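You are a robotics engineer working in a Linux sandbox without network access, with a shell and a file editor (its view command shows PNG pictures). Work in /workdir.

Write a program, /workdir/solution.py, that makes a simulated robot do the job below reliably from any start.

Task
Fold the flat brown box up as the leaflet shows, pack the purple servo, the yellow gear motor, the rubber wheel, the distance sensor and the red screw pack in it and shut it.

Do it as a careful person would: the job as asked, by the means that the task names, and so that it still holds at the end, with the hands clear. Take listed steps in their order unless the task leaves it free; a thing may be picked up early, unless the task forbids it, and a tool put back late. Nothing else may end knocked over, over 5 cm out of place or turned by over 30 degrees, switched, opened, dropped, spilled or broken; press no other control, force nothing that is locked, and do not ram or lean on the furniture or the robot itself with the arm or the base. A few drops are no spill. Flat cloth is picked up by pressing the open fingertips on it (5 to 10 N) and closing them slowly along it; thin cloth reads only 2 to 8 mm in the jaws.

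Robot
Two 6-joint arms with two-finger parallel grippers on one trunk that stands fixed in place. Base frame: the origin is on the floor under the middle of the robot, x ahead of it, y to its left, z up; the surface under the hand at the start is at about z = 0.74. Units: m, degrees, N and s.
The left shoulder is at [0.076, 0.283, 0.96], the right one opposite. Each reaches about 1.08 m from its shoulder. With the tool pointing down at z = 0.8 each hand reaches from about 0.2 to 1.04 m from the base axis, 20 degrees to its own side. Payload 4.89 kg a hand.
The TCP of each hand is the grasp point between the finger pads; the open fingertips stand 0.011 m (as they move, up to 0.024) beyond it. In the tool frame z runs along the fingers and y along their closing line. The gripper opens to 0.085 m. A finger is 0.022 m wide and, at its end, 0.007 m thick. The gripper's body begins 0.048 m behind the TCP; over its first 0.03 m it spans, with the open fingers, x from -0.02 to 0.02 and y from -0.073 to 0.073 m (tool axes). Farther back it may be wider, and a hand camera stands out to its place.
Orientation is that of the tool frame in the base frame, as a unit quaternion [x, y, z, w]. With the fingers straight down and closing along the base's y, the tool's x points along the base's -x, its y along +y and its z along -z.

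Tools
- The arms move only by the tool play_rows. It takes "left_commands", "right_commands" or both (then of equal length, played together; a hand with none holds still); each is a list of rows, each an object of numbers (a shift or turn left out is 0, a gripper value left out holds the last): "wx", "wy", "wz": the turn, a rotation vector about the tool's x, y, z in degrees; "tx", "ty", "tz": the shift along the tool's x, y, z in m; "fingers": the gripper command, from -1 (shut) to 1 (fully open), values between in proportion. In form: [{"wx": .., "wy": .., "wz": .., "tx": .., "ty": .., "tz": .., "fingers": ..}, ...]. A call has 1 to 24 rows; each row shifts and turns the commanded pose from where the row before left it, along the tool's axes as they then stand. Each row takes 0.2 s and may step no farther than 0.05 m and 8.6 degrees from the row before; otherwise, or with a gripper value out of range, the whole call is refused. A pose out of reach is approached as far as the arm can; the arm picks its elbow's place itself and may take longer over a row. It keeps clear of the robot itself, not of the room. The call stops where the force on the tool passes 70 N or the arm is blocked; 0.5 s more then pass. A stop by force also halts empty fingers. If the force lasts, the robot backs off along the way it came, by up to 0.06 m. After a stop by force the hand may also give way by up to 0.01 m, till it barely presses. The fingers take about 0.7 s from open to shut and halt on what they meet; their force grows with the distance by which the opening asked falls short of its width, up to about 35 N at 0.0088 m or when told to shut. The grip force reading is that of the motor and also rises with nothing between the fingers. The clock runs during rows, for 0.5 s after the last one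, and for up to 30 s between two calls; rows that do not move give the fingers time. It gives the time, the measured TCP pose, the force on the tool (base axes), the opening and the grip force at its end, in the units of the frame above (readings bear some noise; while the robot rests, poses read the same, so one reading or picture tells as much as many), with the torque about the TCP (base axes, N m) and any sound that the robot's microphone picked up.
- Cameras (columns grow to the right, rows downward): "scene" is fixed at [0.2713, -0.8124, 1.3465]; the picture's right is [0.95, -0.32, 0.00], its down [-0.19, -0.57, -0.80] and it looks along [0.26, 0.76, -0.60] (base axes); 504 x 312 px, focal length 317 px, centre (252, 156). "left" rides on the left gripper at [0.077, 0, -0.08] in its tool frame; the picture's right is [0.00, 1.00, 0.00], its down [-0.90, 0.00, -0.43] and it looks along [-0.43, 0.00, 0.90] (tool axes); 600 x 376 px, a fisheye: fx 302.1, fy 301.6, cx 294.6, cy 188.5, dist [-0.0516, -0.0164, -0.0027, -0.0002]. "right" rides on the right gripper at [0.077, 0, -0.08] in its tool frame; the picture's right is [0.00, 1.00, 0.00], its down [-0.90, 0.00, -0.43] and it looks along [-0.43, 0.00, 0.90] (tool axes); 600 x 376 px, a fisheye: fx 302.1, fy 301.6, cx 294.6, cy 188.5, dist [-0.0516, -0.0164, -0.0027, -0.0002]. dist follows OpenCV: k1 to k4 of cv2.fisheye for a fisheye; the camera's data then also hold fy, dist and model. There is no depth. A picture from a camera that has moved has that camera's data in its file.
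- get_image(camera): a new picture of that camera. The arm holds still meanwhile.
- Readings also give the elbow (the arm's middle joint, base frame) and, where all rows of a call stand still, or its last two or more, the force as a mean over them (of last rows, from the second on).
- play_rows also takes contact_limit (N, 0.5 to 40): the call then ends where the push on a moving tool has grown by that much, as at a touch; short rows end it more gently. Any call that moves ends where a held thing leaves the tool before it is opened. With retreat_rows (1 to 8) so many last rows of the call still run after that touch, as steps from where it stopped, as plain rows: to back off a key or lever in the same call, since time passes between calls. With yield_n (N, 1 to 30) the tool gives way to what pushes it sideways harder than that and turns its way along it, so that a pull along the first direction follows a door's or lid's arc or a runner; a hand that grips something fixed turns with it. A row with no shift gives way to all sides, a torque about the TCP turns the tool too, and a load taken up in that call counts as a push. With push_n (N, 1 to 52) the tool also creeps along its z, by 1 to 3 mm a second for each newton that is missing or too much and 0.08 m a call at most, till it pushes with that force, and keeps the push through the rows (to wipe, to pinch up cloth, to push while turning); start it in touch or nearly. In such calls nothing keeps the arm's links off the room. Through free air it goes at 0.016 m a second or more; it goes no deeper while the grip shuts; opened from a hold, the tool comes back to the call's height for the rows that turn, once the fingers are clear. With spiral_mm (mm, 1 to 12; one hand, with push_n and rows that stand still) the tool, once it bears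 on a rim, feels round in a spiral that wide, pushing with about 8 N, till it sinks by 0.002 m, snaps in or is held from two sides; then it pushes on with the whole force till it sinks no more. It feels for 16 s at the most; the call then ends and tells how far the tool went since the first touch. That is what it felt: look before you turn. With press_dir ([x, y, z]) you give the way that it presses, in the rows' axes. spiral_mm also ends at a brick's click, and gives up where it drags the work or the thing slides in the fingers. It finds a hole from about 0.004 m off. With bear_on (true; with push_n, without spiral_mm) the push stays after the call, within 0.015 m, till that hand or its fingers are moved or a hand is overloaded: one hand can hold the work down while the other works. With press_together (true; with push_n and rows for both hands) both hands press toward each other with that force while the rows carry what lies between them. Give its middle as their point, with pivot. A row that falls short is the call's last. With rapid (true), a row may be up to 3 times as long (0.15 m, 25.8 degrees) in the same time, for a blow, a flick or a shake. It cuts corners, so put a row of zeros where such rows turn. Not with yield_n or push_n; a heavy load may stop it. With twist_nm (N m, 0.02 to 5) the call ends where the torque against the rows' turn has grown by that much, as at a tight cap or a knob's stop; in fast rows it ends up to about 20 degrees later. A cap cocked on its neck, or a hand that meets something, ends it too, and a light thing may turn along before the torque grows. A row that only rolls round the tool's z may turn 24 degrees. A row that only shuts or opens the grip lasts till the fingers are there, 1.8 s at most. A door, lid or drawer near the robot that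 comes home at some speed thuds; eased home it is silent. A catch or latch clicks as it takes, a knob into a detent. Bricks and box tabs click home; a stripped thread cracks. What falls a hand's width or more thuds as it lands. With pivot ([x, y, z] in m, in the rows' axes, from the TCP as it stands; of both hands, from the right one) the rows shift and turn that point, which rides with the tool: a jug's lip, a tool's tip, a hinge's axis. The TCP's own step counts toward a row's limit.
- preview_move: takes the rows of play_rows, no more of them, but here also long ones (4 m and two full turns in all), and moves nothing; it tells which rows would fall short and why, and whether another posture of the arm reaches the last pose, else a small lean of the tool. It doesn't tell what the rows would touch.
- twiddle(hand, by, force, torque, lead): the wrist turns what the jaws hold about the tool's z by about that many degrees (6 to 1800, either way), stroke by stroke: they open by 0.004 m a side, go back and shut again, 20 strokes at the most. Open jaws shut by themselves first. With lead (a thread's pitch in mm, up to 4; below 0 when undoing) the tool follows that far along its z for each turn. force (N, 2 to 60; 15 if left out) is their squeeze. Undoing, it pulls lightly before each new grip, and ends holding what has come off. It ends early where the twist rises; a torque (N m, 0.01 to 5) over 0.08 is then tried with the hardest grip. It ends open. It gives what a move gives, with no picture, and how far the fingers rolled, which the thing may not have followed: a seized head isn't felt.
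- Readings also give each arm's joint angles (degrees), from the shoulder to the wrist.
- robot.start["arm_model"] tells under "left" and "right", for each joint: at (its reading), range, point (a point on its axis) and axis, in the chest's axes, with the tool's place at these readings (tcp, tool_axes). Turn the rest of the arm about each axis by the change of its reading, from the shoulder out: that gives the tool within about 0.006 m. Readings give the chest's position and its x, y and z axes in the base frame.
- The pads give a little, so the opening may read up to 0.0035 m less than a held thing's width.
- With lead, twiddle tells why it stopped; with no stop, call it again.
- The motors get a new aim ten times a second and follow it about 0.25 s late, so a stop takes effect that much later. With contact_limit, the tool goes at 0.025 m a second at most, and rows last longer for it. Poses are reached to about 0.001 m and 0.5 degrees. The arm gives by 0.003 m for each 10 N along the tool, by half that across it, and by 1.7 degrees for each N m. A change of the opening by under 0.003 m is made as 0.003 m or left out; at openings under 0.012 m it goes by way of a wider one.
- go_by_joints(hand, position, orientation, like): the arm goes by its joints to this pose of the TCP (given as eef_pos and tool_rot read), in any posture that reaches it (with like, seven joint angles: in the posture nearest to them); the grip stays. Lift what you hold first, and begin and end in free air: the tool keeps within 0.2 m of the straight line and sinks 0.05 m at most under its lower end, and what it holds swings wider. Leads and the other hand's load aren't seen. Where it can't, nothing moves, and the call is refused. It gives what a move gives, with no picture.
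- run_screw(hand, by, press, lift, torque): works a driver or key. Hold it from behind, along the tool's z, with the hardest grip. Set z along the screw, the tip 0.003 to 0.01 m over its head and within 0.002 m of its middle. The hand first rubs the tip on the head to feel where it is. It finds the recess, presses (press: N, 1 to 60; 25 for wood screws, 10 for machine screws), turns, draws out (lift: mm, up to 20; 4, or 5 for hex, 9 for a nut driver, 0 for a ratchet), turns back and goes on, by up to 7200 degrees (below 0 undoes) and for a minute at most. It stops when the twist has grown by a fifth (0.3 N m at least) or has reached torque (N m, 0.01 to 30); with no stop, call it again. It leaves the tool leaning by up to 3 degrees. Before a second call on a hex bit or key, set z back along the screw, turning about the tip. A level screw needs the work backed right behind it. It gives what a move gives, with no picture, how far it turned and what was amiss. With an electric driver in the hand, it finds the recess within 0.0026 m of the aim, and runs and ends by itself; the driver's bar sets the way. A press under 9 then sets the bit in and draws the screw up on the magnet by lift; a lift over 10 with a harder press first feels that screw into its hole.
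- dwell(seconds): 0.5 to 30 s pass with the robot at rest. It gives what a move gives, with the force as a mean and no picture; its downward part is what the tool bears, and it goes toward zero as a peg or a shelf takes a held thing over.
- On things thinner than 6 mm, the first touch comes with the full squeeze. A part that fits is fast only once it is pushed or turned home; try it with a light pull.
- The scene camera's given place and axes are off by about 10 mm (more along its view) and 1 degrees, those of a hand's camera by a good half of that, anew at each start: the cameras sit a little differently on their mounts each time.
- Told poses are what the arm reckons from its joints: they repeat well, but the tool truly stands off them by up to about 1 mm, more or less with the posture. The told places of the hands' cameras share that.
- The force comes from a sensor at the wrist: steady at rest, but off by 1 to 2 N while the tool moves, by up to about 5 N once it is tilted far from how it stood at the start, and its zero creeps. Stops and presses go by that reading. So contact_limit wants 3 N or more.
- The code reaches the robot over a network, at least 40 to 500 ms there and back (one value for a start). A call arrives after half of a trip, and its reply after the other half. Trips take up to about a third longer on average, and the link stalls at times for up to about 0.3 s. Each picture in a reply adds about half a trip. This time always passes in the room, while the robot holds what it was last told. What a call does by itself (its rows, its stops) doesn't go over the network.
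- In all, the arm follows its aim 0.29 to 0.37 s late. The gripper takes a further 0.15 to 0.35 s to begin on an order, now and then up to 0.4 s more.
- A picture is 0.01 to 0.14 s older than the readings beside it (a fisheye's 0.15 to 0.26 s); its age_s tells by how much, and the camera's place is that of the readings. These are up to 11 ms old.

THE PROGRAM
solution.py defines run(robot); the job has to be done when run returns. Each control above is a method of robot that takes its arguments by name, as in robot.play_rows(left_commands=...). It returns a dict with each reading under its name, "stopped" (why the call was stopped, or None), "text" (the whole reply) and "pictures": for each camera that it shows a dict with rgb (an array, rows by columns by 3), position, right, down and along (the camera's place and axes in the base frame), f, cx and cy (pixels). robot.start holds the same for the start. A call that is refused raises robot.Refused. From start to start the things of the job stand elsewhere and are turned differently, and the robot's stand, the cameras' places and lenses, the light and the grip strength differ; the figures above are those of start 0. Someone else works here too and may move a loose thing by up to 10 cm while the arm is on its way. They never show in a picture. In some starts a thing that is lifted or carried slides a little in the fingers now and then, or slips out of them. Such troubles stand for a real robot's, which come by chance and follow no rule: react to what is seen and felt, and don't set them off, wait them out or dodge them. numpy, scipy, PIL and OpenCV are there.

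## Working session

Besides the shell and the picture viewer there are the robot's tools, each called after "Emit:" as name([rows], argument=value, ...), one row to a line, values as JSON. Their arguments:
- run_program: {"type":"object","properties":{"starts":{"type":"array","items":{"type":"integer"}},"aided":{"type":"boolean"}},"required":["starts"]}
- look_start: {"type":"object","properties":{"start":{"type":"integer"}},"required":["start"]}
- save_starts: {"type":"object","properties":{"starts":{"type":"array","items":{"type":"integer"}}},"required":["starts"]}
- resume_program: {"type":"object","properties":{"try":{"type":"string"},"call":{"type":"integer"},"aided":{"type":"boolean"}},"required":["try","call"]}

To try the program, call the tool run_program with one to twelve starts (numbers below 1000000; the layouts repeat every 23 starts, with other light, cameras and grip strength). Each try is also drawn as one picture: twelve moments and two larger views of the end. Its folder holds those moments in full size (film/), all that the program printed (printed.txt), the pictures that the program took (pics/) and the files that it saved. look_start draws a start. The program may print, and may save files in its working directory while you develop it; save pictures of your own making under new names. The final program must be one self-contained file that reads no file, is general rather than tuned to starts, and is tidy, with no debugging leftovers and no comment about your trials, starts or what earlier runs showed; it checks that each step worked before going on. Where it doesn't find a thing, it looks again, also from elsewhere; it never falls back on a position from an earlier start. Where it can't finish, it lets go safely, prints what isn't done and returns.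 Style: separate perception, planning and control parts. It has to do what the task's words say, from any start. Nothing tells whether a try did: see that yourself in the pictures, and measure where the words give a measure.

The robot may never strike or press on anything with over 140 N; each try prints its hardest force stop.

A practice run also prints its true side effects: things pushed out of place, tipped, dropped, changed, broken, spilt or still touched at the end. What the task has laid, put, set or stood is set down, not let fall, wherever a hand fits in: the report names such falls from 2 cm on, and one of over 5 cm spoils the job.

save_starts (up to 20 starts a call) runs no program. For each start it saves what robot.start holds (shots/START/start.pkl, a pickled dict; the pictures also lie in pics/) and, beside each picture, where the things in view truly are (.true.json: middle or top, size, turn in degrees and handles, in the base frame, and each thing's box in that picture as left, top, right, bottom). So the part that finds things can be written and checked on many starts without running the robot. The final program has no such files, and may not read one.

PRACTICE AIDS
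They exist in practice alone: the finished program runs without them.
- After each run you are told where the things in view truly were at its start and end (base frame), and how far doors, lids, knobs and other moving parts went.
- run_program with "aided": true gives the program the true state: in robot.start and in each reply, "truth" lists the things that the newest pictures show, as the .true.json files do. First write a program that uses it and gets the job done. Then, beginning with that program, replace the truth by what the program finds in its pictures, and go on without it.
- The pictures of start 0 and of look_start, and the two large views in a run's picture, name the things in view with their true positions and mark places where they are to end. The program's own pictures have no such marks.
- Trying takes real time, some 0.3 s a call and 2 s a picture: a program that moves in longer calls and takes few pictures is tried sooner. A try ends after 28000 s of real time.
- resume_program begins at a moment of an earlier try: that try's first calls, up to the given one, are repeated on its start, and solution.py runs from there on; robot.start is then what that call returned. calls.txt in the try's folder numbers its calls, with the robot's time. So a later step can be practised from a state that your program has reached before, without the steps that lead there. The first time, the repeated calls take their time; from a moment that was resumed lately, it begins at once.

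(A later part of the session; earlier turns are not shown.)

```bash
cd /workdir/dev && cat src/s4_strokes.py src/s5_planner.py
```

```text
# ----------------------------------------------------- planning: the strokes

HOVER = 130.0       # fingertip height between strokes
CARRY = 80.0        # fingertip height with a part in the jaws
PRELOAD = 6.5       # how far inside an edge the fingertip aims to lift it
BITE = 9.0          # fingertip height when it takes a part

# A stroke is one way to do something: legs of poses in the box frame, and a cost.
Stroke = namedtuple("Stroke", "cost legs gap")
# A task offers strokes for one hand and aids for the other. The stroke touches some panels and sweeps them
# through some angles. The aid must lie within a few centimetres of it along "across". The outcome gives
# the least and the usual angle that each crease keeps.
Task = namedtuple("Task", "strokes aids touched sweep across outcome")

FLOOR_SPOTS = list(itertools.product((-50, -25, 0, 25, 50), (-50, -25, 0, 30, 55)))
LID_SPOTS = list(itertools.product((-50, -25, 0, 25, 50), (-170, -200, -230, -260)))

# The outer pad's edge (b, z), the opening and the lean, as the jaws roll the inner wall over into its slots.
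STRADDLE = [(150, 36, 85, 55), (125, 30, 85, 55), (105, 38, 85, 55), (88.5, 40, 85, 55), (88.5, 40, 58, 50),
            (88.5, 40, 53, 37), (88.5, 40, 48, 24), (88.5, 36, 44, 14), (88.5, 28, 44, 5), (88.5, 11, 44, 0),
            (88.5, 11, 26, 0), (88.5, 11, 13, 0)]


def variants(legs, face, side, offsets, swings=(0, 20, -20), gap=0.0):
    """The same stroke elsewhere along the crease, with the hand turned about or swung in its leading face."""
    corner = NAIL if face is X else PAD
    strokes = []
    for (rank, offset), swing, flip in itertools.product(enumerate(offsets), swings, (0, 180)):
        twist = turn(face, swing) @ turn(Z, flip)
        moved = [[Pose(p + offset * side - corner * abs(sin(swing)) * R[:, 2], R @ twist) for p, R in leg]
                 for leg in legs]
        strokes.append(Stroke(0.3 * rank + abs(swing) / 20 + flip / 900, moved, gap))
    return strokes


def holds(spots):
    """Ways to pin the card to the table with the shut fingers."""
    stances = [(0.5, attitude(camera)) for camera in range(0, 360, 90)]
    stances += [(abs(lean - 22) / 20 + flip / 600, attitude(toward + flip, lean, toward))
                for lean in (15, 25, 35) for toward in range(0, 360, 45) for flip in (0, 180)]
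    return [Stroke(cost + math.hypot(a, 0) / 500, [[Pose(np.array([a, b, 14.0]), R)]], 0.0)
            for a, b in spots for cost, R in stances]


def edge_lift(name, reach, rise, clear):
    """Legs that set the fingertip down beside a panel's free edge and lift that edge, pressed against it."""
    panel = PANELS[name]
    root, out, R = np.array([*panel.hinge, 0.0]), heading(panel.out), attitude(panel.out)
    entry = [Pose(root + (reach + PAD + 7 + clear) * out + 7 * Z, R), Pose(root + (reach + PAD + 7) * out + 2.5 * Z, R)]
    arc = []
    for t in np.linspace(0, rise, 6):
        radius = reach - np.interp(t, (25, 50), (PRELOAD, PRELOAD / 2))
        arc.append(Pose(root + (PAD + radius * cos(t) + CARD / 2 * sin(t)) * out + (radius * sin(t) - 2.5 * (t > 0)) * Z, R))
    return entry, arc


def crease_task(name, reach, lever, over, outcome, offsets=(0, 25, -25), clear=0.0):
    """Lifts a panel and folds it past its place, as the card springs back."""
    panel = PANELS[name]
    root, out, R = np.array([*panel.hinge, 0.0]), heading(panel.out), attitude(panel.out)
    entry, arc = edge_lift(name, reach, 50, clear)

    def on_face(t):
        return root + (PAD + lever * cos(t) + CARD / 2 * sin(t)) * out + (lever * sin(t) + CARD / 2 * (1 - cos(t))) * Z

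    heights = np.linspace(arc[-1].p[2], on_face(90)[2], 6)[1:-1]
    fold = [root + (PAD + (reach - CARD) * cos(t) + CARD / 2 * sin(t)) * out + z * Z
            for t, z in zip((58, 66, 74, 82), heights)]
    fold += [on_face(t) for t in np.linspace(90, over, 8)]
    back = [on_face(t) + 2 * Z for t in np.linspace(over, 90, 5)]
    back.append(on_face(90) + (10 + max(reach * cos(outcome[0]), clear)) * out + 5 * Z)
    legs = [entry, arc, [Pose(p, R) for p in fold], [Pose(p, R) for p in back]]
    side = heading(panel.out + 90)
    return Task(variants(legs, X, side, offsets), holds(LID_SPOTS if panel.parent == "lid" else FLOOR_SPOTS),
                family(name), [{name: t} for t in (90, (90 + over) / 2, over)], side, {name: outcome})


def ear_task(name, box, over, outcome):
    """Sweeps an ear round its crease; the fingertip pushes low, so as not to bend the side wall back."""
    sa, sb = np.sign(PANELS[name].hinge)
    root = np.array([sa * (86.5 + 18 * cos(box.angles[PANELS[name].parent])), sb * 83.3, 19.0])
    away = azimuth((-0.6 * sa, 0.8 * sb))
    paths = [[root + np.interp(t, (-60, 30), (58, 42)) * np.array([-sa * sin(t - 21.6), sb * cos(t - 21.6), 0])
              for t in turns] for turns in (np.linspace(box.angles[name] - 25, over, 18),
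                                            np.linspace(over, outcome[1] - 3, 8))]
    strokes, corner = [], box.blocks([name, PANELS[name].parent])
    for (lean, aside), camera in itertools.product(((18, 0), (18, 30), (18, -30), (8, 0), (18, 60), (18, -60)),
                                                   range(0, 360, 45)):
        R = attitude(away + camera, lean, away + aside)
        sweep, back = ([Pose(p + 6 * R[:, 2], R) for p in path] for path in paths)
        cost = (18 - lean * cos(aside)) / 10 * (1 + abs(sin(camera))) + abs(sin(camera)) / 2
        if (distance_to(corner, hand_body(*box.frame.pose(sweep[0]), 0)) - HAND_SPHERES[:, 3]).min() > 4:
            strokes.append(Stroke(cost, [sweep[:1], sweep[1:], back[1:]], 0.0))
    return Task(strokes, holds(FLOOR_SPOTS), [name], [{name: 90}, {name: over}], None, {name: outcome})


def curl_task(lean):
    """Lifts the far end of the front panels a little and pushes it back, so that they buckle at the wall's top.

    A finger that leans over the edge does so even where the wall has risen already.
    """
    entry, arc = edge_lift("front wall", 109.5, 30, 0)
    R = attitude(90, lean, 270)
    push, back = ([Pose(np.array([0, b + PAD * cos(lean), z + PAD * sin(lean)]), R) for b, z in path]
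                  for path in ([(178, 48), (129, 47), (109, 44), (93, 41)], [(159, 40), (184, 60)]))
    return Task(variants([entry, arc, push, back], X, X, (0, 12, -12)), holds(FLOOR_SPOTS), family("front wall"),
                [{"front wall": 30, "wall top": 130}], X, {"front wall": (-5, 7), "wall top": (45, 69)})


def lock_task():
    """Takes the front wall and the inner wall between the jaws and closes them on each other."""
    poses = []
    for b, z, gap, lean in STRADDLE:
        R = attitude(180, lean, 90)
        poses.append(Pose(np.array([0, b, z]) + gap / 2 * np.array([0, -cos(lean), sin(lean)])
                          + shortening(gap) * R[:, 2], R))
    return Task(variants([poses[:1], poses[1:]], Y, X, (0,), (0, 15, -15), STRADDLE[0][2]), holds(FLOOR_SPOTS),
                family("front wall") + [name for name in PANELS if "front ear" in name],
                [{"front wall": 90, "wall top": t} for t in (60, 90, 135)], X, {"front wall": (83, 89.5)})


def behind_lid(wall, lid, radius, lean):
    """The back of the fingers against the outside of the lid, or of the back wall where the radius is negative."""
    slope = wall + lid
    normal = np.array([0, sin(slope), cos(slope)])
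    crease = np.array([0, -86.5 - 53.2 * cos(wall), CARD / 2 + 53.2 * sin(wall)])
    touch = crease + radius * np.array([0, -cos(slope), sin(slope)]) - CARD / 2 * normal
    front, up = np.array([0, cos(lean), sin(lean)]), np.array([0, -sin(lean), cos(lean)])
    corner = max((NAIL * front, KNUCKLE * front + 6.5 * up, -NAIL * front), key=lambda v: v @ normal)
    return Pose(touch - corner, attitude(180, lean, 270))


def over_crease(lean, height):
    """The back of the fingers rolling over the top edge of the upright back wall."""
    front, up = np.array([0, cos(lean), sin(lean)]), np.array([0, -sin(lean), cos(lean)])
    return Pose(np.array([0, -89.9, 54.7]) - KNUCKLE * front - height * up, attitude(180, lean, 270))


def from_behind(points, lean):
    return [Pose(np.array([0, b, z], float), attitude(180, lean, 270)) for b, z in points]


def lid_task():
    """Raises the lid by its flap, so that it stays ajar for a finger."""
    arc = [(-144.7 - 181 * cos(t), 181 * sin(t) - 3) for t in np.linspace(6.5, 70, 9)]
    legs = [from_behind(points, 42) for points in ([(-365, 17)], arc, arc[-2:-5:-1] + [(-350, 110)])]
    return Task(variants(legs, Y, X, (0, 25, -25)), holds(FLOOR_SPOTS), family("back wall"),
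                [{"back wall": 25, "lid": 60}], None, {"lid": (9, 16)})


def back_wall_task():
    """Scoops the lid up, slides down to its root and pushes the back wall upright."""
    scoop = from_behind([(-292, 25)] + [(-139.7 - 154 * cos(t), 154 * sin(t)) for t in np.linspace(12, 45, 5)], 50)
    slide = [behind_lid(*state, 50) for state in ((8, 50, 145), (8, 63, 140), (8, 63, 60), (10, 62, 20))]
    push = [behind_lid(wall, lid, 8, 45) for wall, lid in ((15, 58), (28, 52), (42, 46), (58, 42), (74, 39), (90, 37))]
    legs = [from_behind([(-350, 25)], 50), scoop + slide + push, push[-2:1:-1] + from_behind([(-235, 45)], 45)]
    return Task(variants(legs, Y, X, (0, 25, -25)), holds(FLOOR_SPOTS), family("back wall"),
                [{"back wall": 90, "lid": 40}], None, {"back wall": (28, 40), "lid": (15, 33)})


def shut_task():
    """One hand brings the back wall and the lid over; the other stops the box, then tucks the flap in."""
    wall = [behind_lid(angle, 0, -13, lean) for angle, lean in ((28, 50), (45, 42), (60, 35), (75, 25), (88, 10))]
    roll = [over_crease(*state) for state in ((0, 20), (-10, 20), (-20, 20), (-30, 20), (-34, 10), (-36, 0))]
    lid = [behind_lid(80, 75, radius, lean) for radius, lean in ((25, -25), (45, -5), (65, 10))]
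    lower = [[behind_lid(90, angle, 59, 10)] for angle in (72, 84, 93)]
    legs = [from_behind([(-235, 30)], 50), from_behind([(-160, 16)], 50) + wall + roll + lid, *lower]

    def in_front(points, lean):
        return [Pose(np.array([0, b, z], float), attitude(90, lean, 90)) for b, z in points]

    aids = [in_front([(120, 45)], 45), in_front([(97, 36)], 45),
            in_front([(140, 40), (150, 84)], 45) + in_front([(135, 84)], 8),
            in_front([(102.5, 81.5), (97.5, 73.5), (91, 66.5), (82, 62)], 8), in_front([(80, 64)], 30),
            in_front([(110, 75), (150, 100)], 30)]
    return Task(variants(legs, Y, X, (0, 20, -20)), variants(aids, X, X, (0, 20, -20)), list(PANELS), [], X,
                {"back wall": (84, 90), "lid": (86, 90)})


def drags(wall, angle, shift):
    """Ways to pinch a standing wall and take the box along by a shift (a, b, turn)."""
    panel = PANELS[wall]
    out = heading(panel.out)
    pinch = Pose(np.array([*panel.hinge, 28.0]) + (28 / math.tan(math.radians(angle)) - 3 * (wall == "front wall")) * out,
                 attitude(panel.out + 90, 90 - angle, panel.out))
    strokes = variants([[pinch]], Y, heading(panel.out + 90), (0,), gap=40.0)
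    steps = [(s * np.array([*shift[:2], 0]), turn(Z, s * shift[2])) for s in np.linspace(0, 1, 7)[1:]]
    return [Stroke(cost, [[entry], [Pose(by + R @ entry.p, R @ entry.R) for by, R in steps]], gap)
            for cost, ((entry,),), gap in strokes]


def overviews():
    """Sets of high poses from which the hand cameras see the table; the later ones are for a second look."""
    def high(x, y, camera):
        return Pose(np.array([x, y, TABLE + 330.0]), attitude(camera))

    return [[{"left": high(420, 200, 180), "right": high(420, -400, 180)},
             {"left": high(560, 120, 170), "right": high(560, -260, 190)}],
            [{"left": high(700, 250, 150), "right": high(720, -250, 180)},
             {"left": high(450, 300, 90), "right": high(620, -450, 230)}],
            [{"left": high(480, 100, 0), "right": high(480, -450, 290)}]]


def grasps(name):
    """Ways to take a part across its width, in the part's own frame."""
    part = PARTS[name]
    turns = range(0, 180, 30) if is_round(name) else [0]
    return [stroke for angle in turns for stroke in
            variants([[Pose(np.array([part.grip, 0, BITE - shortening(part.width)]), attitude(angle))]], Y, X, (0,),
                     (0, 15, -15, 30, -30, 40, -40), part.size[1] + 20)]


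# ------------------------------------------- planning: choices and free ways

COMFORT = 25.0      # clearance beyond which more is of no use
PARK = {"left": Pose(np.array([400.0, 480.0, TABLE + 330]), attitude(180)),
        "right": Pose(np.array([400.0, -560.0, TABLE + 330]), attitude(180))}
EASY = 2.5          # the cost of a task that is not worth improving on
# Shifts of the box (a, b, turn), by what they cost.
SHIFTS = sorted((2 + math.hypot(a, b) / 50 + abs(angle) / 10, (a, b, angle)) for a, b, angle in itertools.product(
    (-50, -25, 0, 25, 50, 80), (-40, 0, 40, 80, 120, 160), (-30, -20, -10, 0, 10, 20)))


def strain(room):
    return np.where(room < 0, np.inf, 8 * np.maximum(1 - room / COMFORT, 0) ** 2)


def stacked(poses):
    return Pose(np.array([pose.p for pose in poses]), np.array([pose.R for pose in poses]))


def samples(stroke):
    """A few poses that stand for a stroke, with two on the way down to it and one above its end."""
    poses = [pose for leg in stroke.legs for pose in leg]
    kept = sorted({*np.linspace(0, len(poses) - 1, min(len(poses), 9)).round().astype(int),
                   *np.cumsum([len(leg) for leg in stroke.legs]) - 1})
    return stacked([raised(poses[0], HOVER), raised(poses[0], HOVER / 2), *(poses[k] for k in kept),
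                    raised(poses[-1], HOVER)])


class Planner:
    """Chooses the strokes that leave the arms most room, and finds the ways between them."""

    def __init__(self, arms, scene):
        self.arms = arms
        self.scene = scene

    def room(self, hand, poses, gap, walls, touching):
        """The arm's spheres and their least clearance at each pose; touching fingers are left out."""
        centres, room = self.arms[hand].body(*poses, gap)
        near = centres[..., -len(HAND_SPHERES):, :]
        table = np.where(FINGERS, 1e3, centres[..., 2] - TABLE - RADIUS).min(-1)
        card = (distance_to(walls, near) - HAND_SPHERES[:, 3] + 1e3 * touching * FINGERS[-len(HAND_SPHERES):]).min(-1)
        leaflet = (distance_to(self.scene.obstacles, centres) - RADIUS).min(-1) - 6
        return centres, np.minimum.reduce([room, 3 * table, 3 * card, leaflet])

    def rate(self, hand, strokes, frame, walls, touching=False, taking=None):
        """The cost of each stroke for a hand, and the arm's spheres along it."""
        p, R = stacked([samples(stroke) for stroke in strokes])
        centres, room = self.room(hand, Pose(frame.point(p), frame.R @ R), strokes[0].gap, walls, touching)
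        near = centres[..., -len(HAND_SPHERES):, :]
        parts = (distance_to(self.scene.part_blocks(taking), near) - HAND_SPHERES[:, 3]).min((-1, -2))
        crowding = 10 * np.maximum(1 - parts / 8, 0) ** 2
        return np.array([stroke.cost for stroke in strokes]) + strain(room.min(-1)) + crowding, centres

    def rate_alone(self, hand, *arguments):
        """The cost of each stroke for a hand while the other is parked."""
        costs, bodies = self.rate(hand, *arguments)
        parked = self.arms[other(hand)].body(*stacked([PARK[other(hand)]]), MAX_GAP)[0]
        return costs + strain(room_between(np.concatenate(bodies), parked).reshape(len(costs), -1).min(1))

    def pair(self, task, box, shunned=None):
        """The cost of the best way to do a task, the working hand, its stroke and the other hand's aid."""
        swept = [block for angles in task.sweep for block in box.folded(angles).blocks(task.touched)]
        untouched = [name for name in PANELS if name not in task.touched]
        spots = np.array([aid.legs[0][0].p for aid in task.aids])
        best = (np.inf, None, None, None)
        for hand in HANDS:
            costs, bodies = self.rate(hand, task.strokes, box.frame, box.blocks(untouched), touching=True)
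            costs += 6 * (hand == shunned)
            if costs.min() >= best[0]:
                continue
            aid_costs, aid_bodies = self.rate(other(hand), task.aids, box.frame, box.blocks(), not task.sweep)
            aid_costs += strain(3 * (distance_to(swept, aid_bodies[:, 2]) - RADIUS).min(-1))
            for k in np.argsort(costs)[:16]:
                total = costs[k] + aid_costs
                if task.across is not None:
                    offset = np.abs((spots - task.strokes[k].legs[0][0].p) @ task.across)
                    total += np.where(offset > 40, np.inf, offset / 60)
                hopeful = np.argsort(total)[:np.sum(total < best[0])]
                for some in np.array_split(hopeful, len(hopeful) // 100 + 1):
                    if some.size and total[some[0]] < best[0]:
                        total[some] += strain(self.apart(bodies[k], aid_bodies[some]))
                        j = some[np.argmin(total[some])]
                        if total[j] < best[0]:
                            best = (total[j], hand, task.strokes[k], task.aids[j])
        return best

    @staticmethod
    def apart(worker, aids):
        """The clearance between a stroke and each aid: while the aid goes down, and while the stroke runs."""
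        waiting = room_between(worker[:1], np.concatenate(aids)).reshape(len(aids), -1)
        working = room_between(worker, np.concatenate(aids[:, 2:-1])).min(0).reshape(len(aids), -1)
        return np.minimum(waiting.min(1), working.min(1))

    def fits(self, box, now):
        """Whether the box would lie on the table, no nearer to the other things than is safe or than now."""
        def nearness(candidate):
            outline = np.concatenate([candidate.points(name, rim(name)) for name in PANELS])
            return np.array([min(distance_to(self.scene.part_blocks(), outline).min(), 30),
                             min(distance_to(self.scene.obstacles, outline).min(), 20)])

        feet = [(a, b, 0) for a in (-70, 70) for b in (80, -80)] + [(a, -270, 0) for a in (-50, 50)]
        return self.scene.on_table(box.frame.point(feet)) and (nearness(box) >= nearness(now) - 1).all()

    def relocation(self, task, cost):
        """The hand, stroke and shift that drag the box to where the task is roomy, if that is worth it."""
        box, best = self.scene.box, None
        walls = [name for name in ("front wall", "far side", "near side") if box.angles[name] > 65][:1]
        for size, shift in SHIFTS if walls else []:
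            if size + EASY >= cost:
                break
            stages = [Box(box.frame.moved(*(s * np.array(shift))), box.angles) for s in (1, 0.7, 0.35)]
            if all(self.fits(stage, box) for stage in stages):
                there = size + max(self.pair(task, stages[0])[0], EASY)
                strokes = drags(walls[0], box.angles[walls[0]], shift)
                for hand in HANDS if there < cost else []:
                    costs = there + self.rate_alone(hand, strokes, box.frame, [])
                    if costs.min() < cost:
                        cost, best = costs.min(), (hand, strokes[np.argmin(costs)], shift)
        return best

    def close_views(self):
        """For each hand, low poses round the blank that turn its camera different ways."""
        views = []
        for hand, camera in itertools.product(HANDS, (90, 180, 270)):
            strokes = [Stroke(abs(b - middle) / 50 + abs(a) / 30 + abs(turned) / 15,
                              [[Pose(np.array([a, b, 170.0]), attitude(camera + turned))]], 0.0)
                       for middle in [-80 - 90 * sin(camera)] for a in (-40, 0, 40, 80)
                       for b in range(-250, 101, 50) for turned in (0, 30, -30)]
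            costs = self.rate_alone(hand, strokes, self.scene.box.frame, [])
            if costs.min() < np.inf:
                views.append({hand: self.scene.box.frame.pose(strokes[np.argmin(costs)].legs[0][0])})
        return views

    def transfer(self, name, box):
        """The cost of the best way to pack a part, the hand, its grasp, and the part's place in the box frame."""
        strokes, (a, b, angle) = grasps(name), PARTS[name].slot
        walls, best = box.blocks(), (np.inf, None, None, None)
        for hand in HANDS:
            taking = self.rate_alone(hand, strokes, self.scene.parts[name], walls, False, name)
            for flip in range(0, 360, 30 if is_round(name) else 180):
                fitting = [abs((turn(Z, flip) @ stroke.legs[0][0].R[:, 1]) @ Y) > 0.99 for stroke in strokes]
                narrow = [stroke._replace(gap=PARTS[name].width + 8) for stroke in strokes]
                placing = self.rate_alone(hand, narrow, box.frame.moved(a, b, angle + flip, CARD), walls, True, name)
                total = np.where(fitting, taking + placing, np.inf)
                if total.min() < best[0]:
                    best = (total.min(), hand, strokes[np.argmin(total)], (a, b, angle + flip, CARD))
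        return best

    def route(self, hand, start, end, gap, partner):
        """The lowest roomy way over to a pose, and its least clearance."""
        walls = self.scene.box.blocks() if self.scene.box else []
        ways = []
        for height in (0, 190, 260, 340):
            first, last = raised(start, TABLE + height), raised(end, TABLE + height)
            across = self.arms[hand].between(first, last)
            upright = [Pose(p, low.R) for low, high in ((start, first), (end, last)) for p in np.linspace(low.p, high.p, 5)]
            centres, room = self.room(hand, stacked(upright + across), gap, walls, False)
            room = np.minimum(room, room_between(centres, partner)[:, 0])
            ways.append((round(room.min() - min(room[0] - 3, 0)), [first, *across, end]))
            if ways[-1][0] >= COMFORT / 2:
                break
        return max(ways, key=lambda way: way[0])

    def arrange(self, poses, gaps, targets):
        """Moves, hand by hand, to the targets; a hand that is in the other's way goes aside first."""
        orders = []
        for count, first in itertools.product(range(3), HANDS):
            aside = [(hand, PARK[hand]) for hand in (other(first), first)[:count]]
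            now, moves, least = dict(poses), [], np.inf
            for hand, target in aside + [(hand, targets[hand]) for hand in (first, other(first)) if hand in targets]:
                partner = self.arms[other(hand)].body(*stacked([now[other(hand)]]), gaps[other(hand)])[0]
                room, way = self.route(hand, now[hand], target, gaps[hand], partner)
                now[hand], least = target, min(least, room)
                moves.append((hand, way))
            if least >= COMFORT / 2:
                return moves
            orders.append((least, moves))
        least, moves = max(orders, key=lambda order: order[0])
        if least < 0:
            raise Trouble("the arms find no free way")
        return moves
```

```bash
cd /workdir/dev && cat src/s6_control.py
```

```text
# ------------------------------------------------------------------- control

GIVE = 0.42         # how far a fingertip lags behind its aim, for each newton against it


def tip_pose(reading, hand):
    R = Rotation.from_quat(reading[hand + "_tool_rot"]).as_matrix()
    return Pose(np.array(reading[hand + "_eef_pos"]) * 1000 + TIP * R[:, 2], R)


def rows_between(start, end, step):
    a, b = (pose.p - TIP * pose.R[:, 2] for pose in (start, end))
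    twist = Rotation.from_matrix(start.R.T @ end.R).as_rotvec()
    count = math.ceil(max(length(b - a) / step, math.degrees(length(twist)) / 8.0) - 0.02)
    rows, R = [], start.R
    for _ in range(count):
        values = [*(R.T @ (b - a) / count / 1000), *np.degrees(twist / count)]
        rows.append({key: float(v) for key, v in zip(("tx", "ty", "tz", "wx", "wy", "wz"), values)})
        R = R @ cv2.Rodrigues(twist / count)[0]
    return rows


def jaw_command(gap):
    return float(np.clip(2 * gap / MAX_GAP - 1, -1, 1))


class Hands:
    """Moves the hands by rows. It keeps each hand's aim, and its trail since it was last in free air."""

    def __init__(self, robot):
        self.robot = robot
        self.reading = robot.start
        self.aim = {hand: self.pose(hand) for hand in HANDS}
        self.trail = {hand: [] for hand in HANDS}

    def pose(self, hand):
        return tip_pose(self.reading, hand)

    def force(self, hand):
        return np.array(self.reading[hand + "_force"])

    def gap(self, hand):
        return max(self.reading[hand + "_finger_gap"] * 1000, 0.0)

    def holds(self, hand):
        return self.gap(hand) > 8 and self.reading[hand + "_grasp_force"] > 8

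    def reckon_aim(self, hand):
        """Takes the aim from where the hand is and what it pushes against."""
        self.aim[hand] = Pose(self.pose(hand).p - GIVE * self.force(hand), self.pose(hand).R)

    def play(self, hand, rows, **options):
        """Tells whether all rows ran."""
        for first in range(0, len(rows), 24):
            try:
                self.reading = self.robot.play_rows(**{hand + "_commands": rows[first:first + 24]}, **options)
            except self.robot.Refused as refusal:
                raise Trouble(f"the {hand} arm refused a move: {refusal}") from None
            if self.reading["stopped"]:
                return False
        return True

    def follow(self, hand, poses, step, limit=None, gap=None):
        """Passes through the poses, by at most a step in each row; tells whether it got to the last."""
        rows = [row for a, b in itertools.pairwise([self.aim[hand], *poses]) for row in rows_between(a, b, step)]
        if gap is not None and abs(gap - self.gap(hand)) > 2:
            rows += [{} for _ in range(3 - len(rows))]
            for row, opening in zip(rows, np.linspace(self.gap(hand), gap, len(rows) + 1)[1:]):
                row["fingers"] = jaw_command(opening)
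        done = not rows or self.play(hand, rows + [{}], **({"contact_limit": limit} if limit else {}))
        self.aim[hand] = poses[-1] if done and poses else self.pose(hand)
        return done

    def travel(self, hand, poses, step=40.0):
        """Moves through free air."""
        done = self.follow(hand, poses, step)
        self.aim[hand], self.trail[hand] = self.pose(hand), []
        if not done or length(self.aim[hand].p - poses[-1].p) > 8:
            raise Trouble(f"the {hand} hand did not arrive")

    def trace(self, hand, poses, step=8.0, limit=35):
        """Moves in touch with the work."""
        self.trail[hand] += [self.aim[hand], *poses]
        if not self.follow(hand, poses, step, limit) or length(self.pose(hand).p - poses[-1].p) > 20:
            raise Trouble(f"the {hand} hand is blocked")

    def squeeze_along(self, hand, pose, gap):
        """Moves while the jaws close. Card that gives way between them ends a call, so it goes on after that."""
        self.trail[hand] += [self.aim[hand], pose]
        for _ in range(4):
            self.follow(hand, [pose], 6.0, 40, gap)
            if length(self.pose(hand).p - pose.p) < 6:
                return
            self.reckon_aim(hand)
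        raise Trouble(f"the {hand} hand is blocked")

    def descend(self, hand, pose):
        """Comes down to a pose, feeling its way over the last part."""
        above = raised(pose, max(pose.p[2] + 12, TABLE + 62))
        self.trail[hand] += [self.aim[hand], above]
        if not self.follow(hand, [above], 30.0):
            raise Trouble(f"the {hand} hand is blocked")
        self.trace(hand, [pose], limit=8)

    def shift(self, hand, by, step, limit=None):
        return self.follow(hand, [Pose(self.aim[hand].p + by, self.aim[hand].R)], step, limit)

    def rise(self, hand, height=HOVER):
        """Lifts the hand off its work."""
        if self.force(hand)[2] > 12:
            self.shift(hand, 25 * Z, 12.0)
            self.aim[hand] = self.pose(hand)
        self.travel(hand, [raised(self.aim[hand], TABLE + height)], 25.0)

    def back_out(self, hand):
        """Goes back along the trail, from its first pose that is near the hand."""
        if self.trail[hand]:
            apart = length(stacked(self.trail[hand]).p - self.pose(hand).p)
            here = np.argmax(apart < apart.min() + 5)
            self.reckon_aim(hand)
            self.follow(hand, self.trail[hand][:here][::-1], 12.0, 40)
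            self.aim[hand] = self.pose(hand)
        self.rise(hand)

    def set_gap(self, hand, gap):
        """Opens or shuts the jaws; tells the opening that they come to."""
        self.play(hand, [{"fingers": jaw_command(gap)}])
        return self.gap(hand)

    def bear_down(self, hand, force):
        """Presses straight down and keeps that push while the other hand works."""
        def press(rows):
            self.play(hand, rows, push_n=force, press_dir=(self.pose(hand).R.T @ -Z).tolist(), bear_on=True)

        before = self.force(hand)
        press([{}] * 10)
        p, R = self.pose(hand)
        # The arm bends sideways as it presses; unrelieved, that would drag the card along.
        press(rows_between(Pose(p, R), Pose(p + GIVE * (self.force(hand) - before) * (X + Y), R), 3.0) + [{}] * 2)
        self.aim[hand] = self.pose(hand)
        if self.force(hand)[2] < 0.6 * force:
            raise Trouble(f"the {hand} hand finds nothing to hold down")

    def nudge(self, hand, by, step):
        self.trace(hand, [Pose(self.aim[hand].p + by, self.aim[hand].R)], step, None)

    def skim(self, hand):
        """Feels for the table and bears on it lightly; a fingertip that is pressed on it would judder along."""
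        before = self.force(hand)[2]
        self.nudge(hand, (TABLE - 1.5 - self.aim[hand].p[2]) * Z, 0.5)
        excess = self.force(hand)[2] - before - 3.5
        if abs(excess) > 1.2:
            self.nudge(hand, 0.35 * excess * Z, 0.5)

    def lever(self, hand, arc):
        """Presses against a free edge and carries it along an arc; tells whether the edge slipped off."""
        inward = unit((arc[-1].p - arc[0].p) * (X + Y))
        before = self.force(hand)
        self.nudge(hand, (arc[0].p - self.aim[hand].p) * (X + Y), 2.0)
        preload = (before - self.force(hand)) @ inward
        missing = np.clip(PRELOAD - GIVE * preload, -3, 4)
        self.trace(hand, [Pose(p + missing * inward, R) for p, R in [self.aim[hand], *arc[1:]]], 20.0, None)
        return preload > 4 and (before - self.force(hand)) @ inward < 2.5
```

```bash
cd /workdir/dev && cat src/s7_job.py; cat mk2.sh m_all.py m_x.py lg
```

```text
# ------------------------------------------------------------------- the job

TRIES = 4
HOLD_FORCE = 45
LOCKED_WALL = 12.0  # most that the front wall measures across once its tabs are home


class Job:
    """The steps of the job, each tried again until it is seen to have worked."""

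    def __init__(self, robot):
        chest = np.array(robot.start["chest position"]) * 1000
        arms = {hand: Arm(robot.start["arm_model"][hand], chest, side) for hand, side in zip(HANDS, (1, -1))}
        self.scene = Scene()
        self.hands = Hands(robot)
        self.eyes = Eyes(robot, arms, self.hands, self.scene)
        self.planner = Planner(arms, self.scene)

    # Moves that all steps share

    def go(self, targets, step=40.0):
        poses = {hand: self.hands.aim[hand] for hand in HANDS}
        gaps = {hand: self.hands.gap(hand) for hand in HANDS}
        for hand, way in self.planner.arrange(poses, gaps, targets):
            self.hands.travel(hand, way, step)

    def legs(self, stroke):
        return [[self.scene.box.frame.pose(pose) for pose in leg] for leg in stroke.legs]

    def ready(self, strokes):
        """Brings each hand over its stroke, the others aside; tells whether the box is still where it was."""
        self.go({**PARK, **{hand: raised(self.legs(stroke)[0][0], TABLE + HOVER) for hand, stroke in strokes.items()}})
        for hand, stroke in strokes.items():
            if abs(self.hands.gap(hand) - stroke.gap) > 2:
                self.hands.set_gap(hand, stroke.gap)
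        return self.eyes.watch_box() < 12

    def let_go(self):
        """Frees both hands from whatever they are doing, the working one before the one that holds."""
        for hand in sorted(HANDS, key=lambda hand: self.hands.force(hand)[2]):
            if self.hands.trail[hand] and 3 < self.hands.gap(hand) < 70:
                self.hands.set_gap(hand, self.hands.gap(hand) + 15)
            self.hands.back_out(hand)

    def persist(self, step):
        """Runs a step until it reports success, looking afresh after any trouble."""
        reason = "it did not hold"
        for attempt in range(TRIES):
            try:
                if step(attempt):
                    return
            except Trouble as trouble:
                reason = str(trouble)
                self.let_go()
                self.look_round()
        raise Trouble(reason)

    # Finding things

    def look_from(self, poses):
        """Takes pictures from those of the poses that a hand can get to."""
        views = []
        for targets in poses:
            try:
                self.go({**PARK, **targets})
            except Trouble:
                continue
            views += self.eyes.views(targets)
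        return views

    def overview(self):
        views = self.eyes.views(["scene"])
        for poses in overviews():
            views += self.look_from(poses)
            if self.eyes.find_all(views):
                break
        if self.scene.box is None:
            raise Trouble("the flat box is not to be seen")
        return views

    def survey(self):
        """Finds the things and calibrates the cameras on the blank, which must keep its place meanwhile."""
        for hand in HANDS:
            self.hands.travel(hand, [raised(self.hands.aim[hand], TABLE + 330)])
            self.hands.set_gap(hand, 0)
        for _ in range(TRIES):
            views = self.overview() + self.look_from(self.planner.close_views())
            self.go(PARK)
            last = self.eyes.views(CAMERAS)
            if self.eyes.find_box(last) < 15:
                self.eyes.calibrate(views + last, self.scene.box)
                self.eyes.find_parts(views + last)
                self.scene.mark_table()
                return
        raise Trouble("the box does not stay in place")

    def look_round(self, names=PARTS):
        """Looks for the box and the parts anew, from high up and then from elsewhere."""
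        views = self.eyes.views(["scene"])
        for poses in overviews():
            views += self.look_from(poses)
            self.eyes.find_box(views)
            if self.eyes.find_parts(views) >= set(names):
                break

    # Folding

    def plan(self, task, shunned=None):
        """Brings the hands to a task, after dragging the box elsewhere if it is cramped where it is."""
        for _ in range(TRIES):
            cost, hand, stroke, aid = self.planner.pair(task, self.scene.box, shunned)
            drag = None if shunned else self.planner.relocation(task, cost)
            if drag:
                self.drag(*drag)
            elif hand is None:
                raise Trouble("the arms have no room for it")
            elif self.ready({hand: stroke, other(hand): aid}):
                return hand, stroke, aid
        raise Trouble("the box does not stay in place")

    def drag(self, hand, stroke, shift):
        if self.ready({hand: stroke}):
            (entry,), way = self.legs(stroke)
            self.hands.descend(hand, entry)
            if self.hands.set_gap(hand, 0) < 1:
                raise Trouble("the wall is not in the jaws")
            self.hands.trace(hand, way, limit=15)
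            self.scene.box = Box(self.scene.box.frame.moved(*shift), self.scene.box.angles)
            self.hands.set_gap(hand, stroke.gap)
            self.hands.rise(hand)
            self.eyes.watch_box()

    def fold(self, make_task, work):
        """One hand holds the card down while the other works. Retries fold farther, and then swap the hands."""
        workers = []

        def step(attempt):
            task = make_task(5 * attempt)
            hand, stroke, aid = self.plan(task, workers[0] if len(workers) == 2 else None)
            workers.append(hand)
            self.hands.descend(other(hand), self.legs(aid)[0][0])
            self.hands.bear_down(other(hand), HOLD_FORCE)
            self.eyes.expect({name: usual for name, (_, usual) in task.outcome.items()})
            self.hands.descend(hand, self.legs(stroke)[0][0])
            work(hand, self.legs(stroke), task)
            self.hands.rise(hand)
            self.hands.rise(other(hand))
            return self.check(task, 3 * attempt)

        self.persist(step)

    def check(self, task, slack):
        self.eyes.watch_box()
        return all(self.scene.box.angles[name] >= least - slack for name, (least, _) in task.outcome.items())

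    def push(self, hand, legs, _task):
        for leg in legs[1:]:
            self.hands.trace(hand, leg, 10.0, None)

    def crease(self, hand, legs, task):
        """An edge that slips off the fingertip stays a little raised, so the next pass gets under it."""
        entry, arc = legs[:2]
        for _ in range(TRIES):
            self.hands.trace(hand, entry[-2:], limit=8)
            self.hands.skim(hand)
            if not self.hands.lever(hand, arc):
                return self.push(hand, legs[1:], task)
            self.hands.travel(hand, [raised(entry[-1], arc[-1].p[2])], 20.0)
        raise Trouble("the edge slips off the fingertip")

    def lock(self, hand, legs, _task):
        for pose, (_, _, gap, _) in zip(legs[1], STRADDLE[1:]):
            self.hands.squeeze_along(hand, pose, gap)
        if self.hands.set_gap(hand, 0) > LOCKED_WALL:
            # The tabs drag on the floor; pulling outward adds to the force of the inner jaw.
            self.hands.shift(hand, 12 * self.scene.box.frame.R @ Y, 2.0, 30)
            self.hands.follow(hand, legs[1][-1:], 3.0, 30)
        across = self.hands.gap(hand)
        self.hands.set_gap(hand, 30)
        if not 6 < across < LOCKED_WALL:
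            raise Trouble("the inner wall did not go home")
        self.scene.box = self.scene.box.folded({name: 90.0 for name in PANELS if name.endswith(
            ("side", "front ear", "front wall", "wall top", "inner wall"))})
        self.eyes.expect({})

    def fold_sides(self):
        def side(name):
            return lambda more: crease_task(name, 53.5, 42, 172 + more, (76, 82), (0, 25, -25, 55, -55))

        for name in sorted(("far side", "near side"), key=lambda n: self.planner.pair(side(n)(0), self.scene.box)[0]):
            self.fold(side(name), self.crease)

    def fold_ears(self, end, over, outcome):
        for name in (f"far {end} ear", f"near {end} ear"):
            self.fold(lambda more: ear_task(name, self.scene.box, over + more, outcome), self.push)

    def turn_ears_in(self):
        self.fold_ears("front", 145, (55, 75))
        self.fold_ears("back", 110, (30, 52))

    def fold_front(self):
        self.fold(lambda _: curl_task(25 if self.scene.box.angles["front wall"] > 20 else 0), self.crease)
        self.fold(lambda more: crease_task("front wall", 55, 41, 92 + more, (35, 48), clear=42), self.crease)
        self.fold(lambda _: lock_task(), self.lock)

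    def fold_back(self):
        """The back ears must stand square, or they block the back wall; the side walls can bear that only now."""
        self.fold_ears("back", 172, (82, 88))
        for name in ("far wing", "near wing"):
            self.fold(lambda more: crease_task(name, 43.5, 33, 176 + more, (84, 91), (0, 20, 40)), self.crease)
        self.fold(lambda more: crease_task("flap", 45.3, 34, 102 + more, (40, 51)), self.crease)
        self.fold(lambda _: lid_task(), self.push)
        self.fold(lambda _: back_wall_task(), self.push)

    # Packing

    def pick(self, name):
        """Takes a part; tells the hand, the grasp and where in the box the part is to go."""
        for _ in range(TRIES):
            if name not in self.scene.parts:
                raise Trouble(f"the {name} is not to be seen")
            frame = self.scene.parts[name]
            _, hand, grasp, slot = self.planner.transfer(name, self.scene.box)
            if hand is None:
                raise Trouble(f"no hand has room to take the {name}")
            self.go({**PARK, hand: raised(frame.pose(grasp.legs[0][0]), TABLE + HOVER)})
            self.hands.set_gap(hand, grasp.gap)
            if self.eyes.watch_part(name, hand) and frame.apart(self.scene.parts[name], 30) < 15:
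                self.hands.descend(hand, self.scene.parts[name].pose(grasp.legs[0][0]))
                self.hands.set_gap(hand, 0)
                if not self.hands.holds(hand):
                    raise Trouble(f"the {name} is not in the jaws")
                del self.scene.parts[name]
                return hand, grasp, slot
        raise Trouble(f"the {name} does not stay in place")

    def lower(self, hand, target):
        """Brings a part down till it bears, and lets go of it unless it stands on something else."""
        self.hands.travel(hand, [raised(target, TABLE + CARRY)])
        if self.hands.follow(hand, [raised(target, target.p[2] + 5)], 4.0, 6):
            self.hands.shift(hand, -6.5 * Z, 1.2, 5)
        if self.hands.pose(hand).p[2] > target.p[2] + 13:
            self.hands.rise(hand, CARRY)
            raise Trouble("something is in the way")
        self.hands.set_gap(hand, self.hands.gap(hand) + 9)
        self.hands.rise(hand)

    def carry(self, hand, target):
        self.go({hand: raised(target, TABLE + CARRY)}, 25.0)
        if not self.hands.holds(hand):
            raise Trouble("the part slipped out of the jaws")

    def place(self, name, hand, grasp, slot):
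        """Sets a part into the box; if that cannot be done, it goes back to where it was taken."""
        def target():
            return self.scene.box.frame.moved(*slot).pose(grasp.legs[0][0])

        source = self.hands.aim[hand]
        try:
            self.hands.rise(hand, CARRY)
            for _ in range(TRIES):
                self.carry(hand, target())
                if self.eyes.watch_box() < 12:
                    break
            self.lower(hand, target())
        except Trouble:
            if self.hands.holds(hand):
                self.carry(hand, source)
                self.lower(hand, source)
            raise
        if not self.eyes.watch_part(name, hand):
            raise Trouble(f"the {name} is not seen in the box")

    def pack(self, name):
        def step(_):
            if not self.scene.is_packed(name):
                self.place(name, *self.pick(name))
            return self.scene.is_packed(name)

        self.persist(step)

    # Shutting

    def shut(self):
        def step(_):
            task = shut_task()
            hand, stroke, aid = self.plan(task)
            for mover, legs in ((other(hand), self.legs(aid)), (hand, self.legs(stroke))):
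                self.hands.descend(mover, legs[0][0])
                self.hands.trace(mover, legs[1], limit=25)
            self.hands.trace(other(hand), self.legs(aid)[2])
            self.scene.box = self.scene.box.folded({"back wall": 90.0, "lid": 59.0})
            self.eyes.watch_box()
            self.eyes.expect({"back wall": 90, "lid": 90})
            self.hands.trace(hand, self.legs(stroke)[1][-1:])
            for tuck, lower in zip(self.legs(aid)[3:], self.legs(stroke)[2:]):
                self.hands.trace(other(hand), tuck, 5.0, 25)
                self.hands.trace(hand, lower, 3.0, 25)
            self.hands.shift(hand, 15 * Z, 4.0)
            for mover in HANDS:
                self.hands.rise(mover, 2 * HOVER)
            self.scene.box = self.scene.box.folded({"flap": 90.0})
            return self.check(task, 0)

        self.persist(step)

    def run(self):
        steps = [("find the things", self.survey), ("fold the sides", self.fold_sides),
                 ("turn the ears in", self.turn_ears_in), ("lock the front wall", self.fold_front),
                 ("fold the wings, the flap and the back wall", self.fold_back),
                 *((f"pack the {name}", functools.partial(self.pack, name)) for name in PARTS),
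                 ("shut the lid", self.shut)]
        for done, (_, step) in enumerate(steps):
            try:
                step()
            except Trouble as trouble:
                print(f"Not done, as {trouble}: " + "; ".join(label for label, _ in steps[done:]))
                break
        else:
            print("The box is folded, packed and shut.")
        try:
            self.let_go()
            self.go(PARK)
        except Trouble as trouble:
            print(f"The hands are not parked, as {trouble}.")


def run(robot):
    Job(robot).run()
# usage: mk2.sh main.py   (dev build with recorder)
cd /workdir/dev; touch src/s3_perception.py; cat src/s1*.py src/s2*.py src/s3*.py src/s4*.py src/s5*.py src/s6*.py src/s7*.py model0.py stub.py trace.py $2 $1 > ../solution.py; python3 -m py_compile ../solution.py
def run(robot): traced(robot, lambda job, R: job.run())
def main(job, R):
    restore(job, STATE); job.fold_front()
def run(robot): traced(robot, main)
#!/bin/sh
awk -v a=$2 -v b=$3 -v w=${4:-64} '{n=$1; sub("#","",n); if ((n+0>=a && n+0<=b)) print substr($0,1,w)}' /workdir/runs/$1*/log.txt
```

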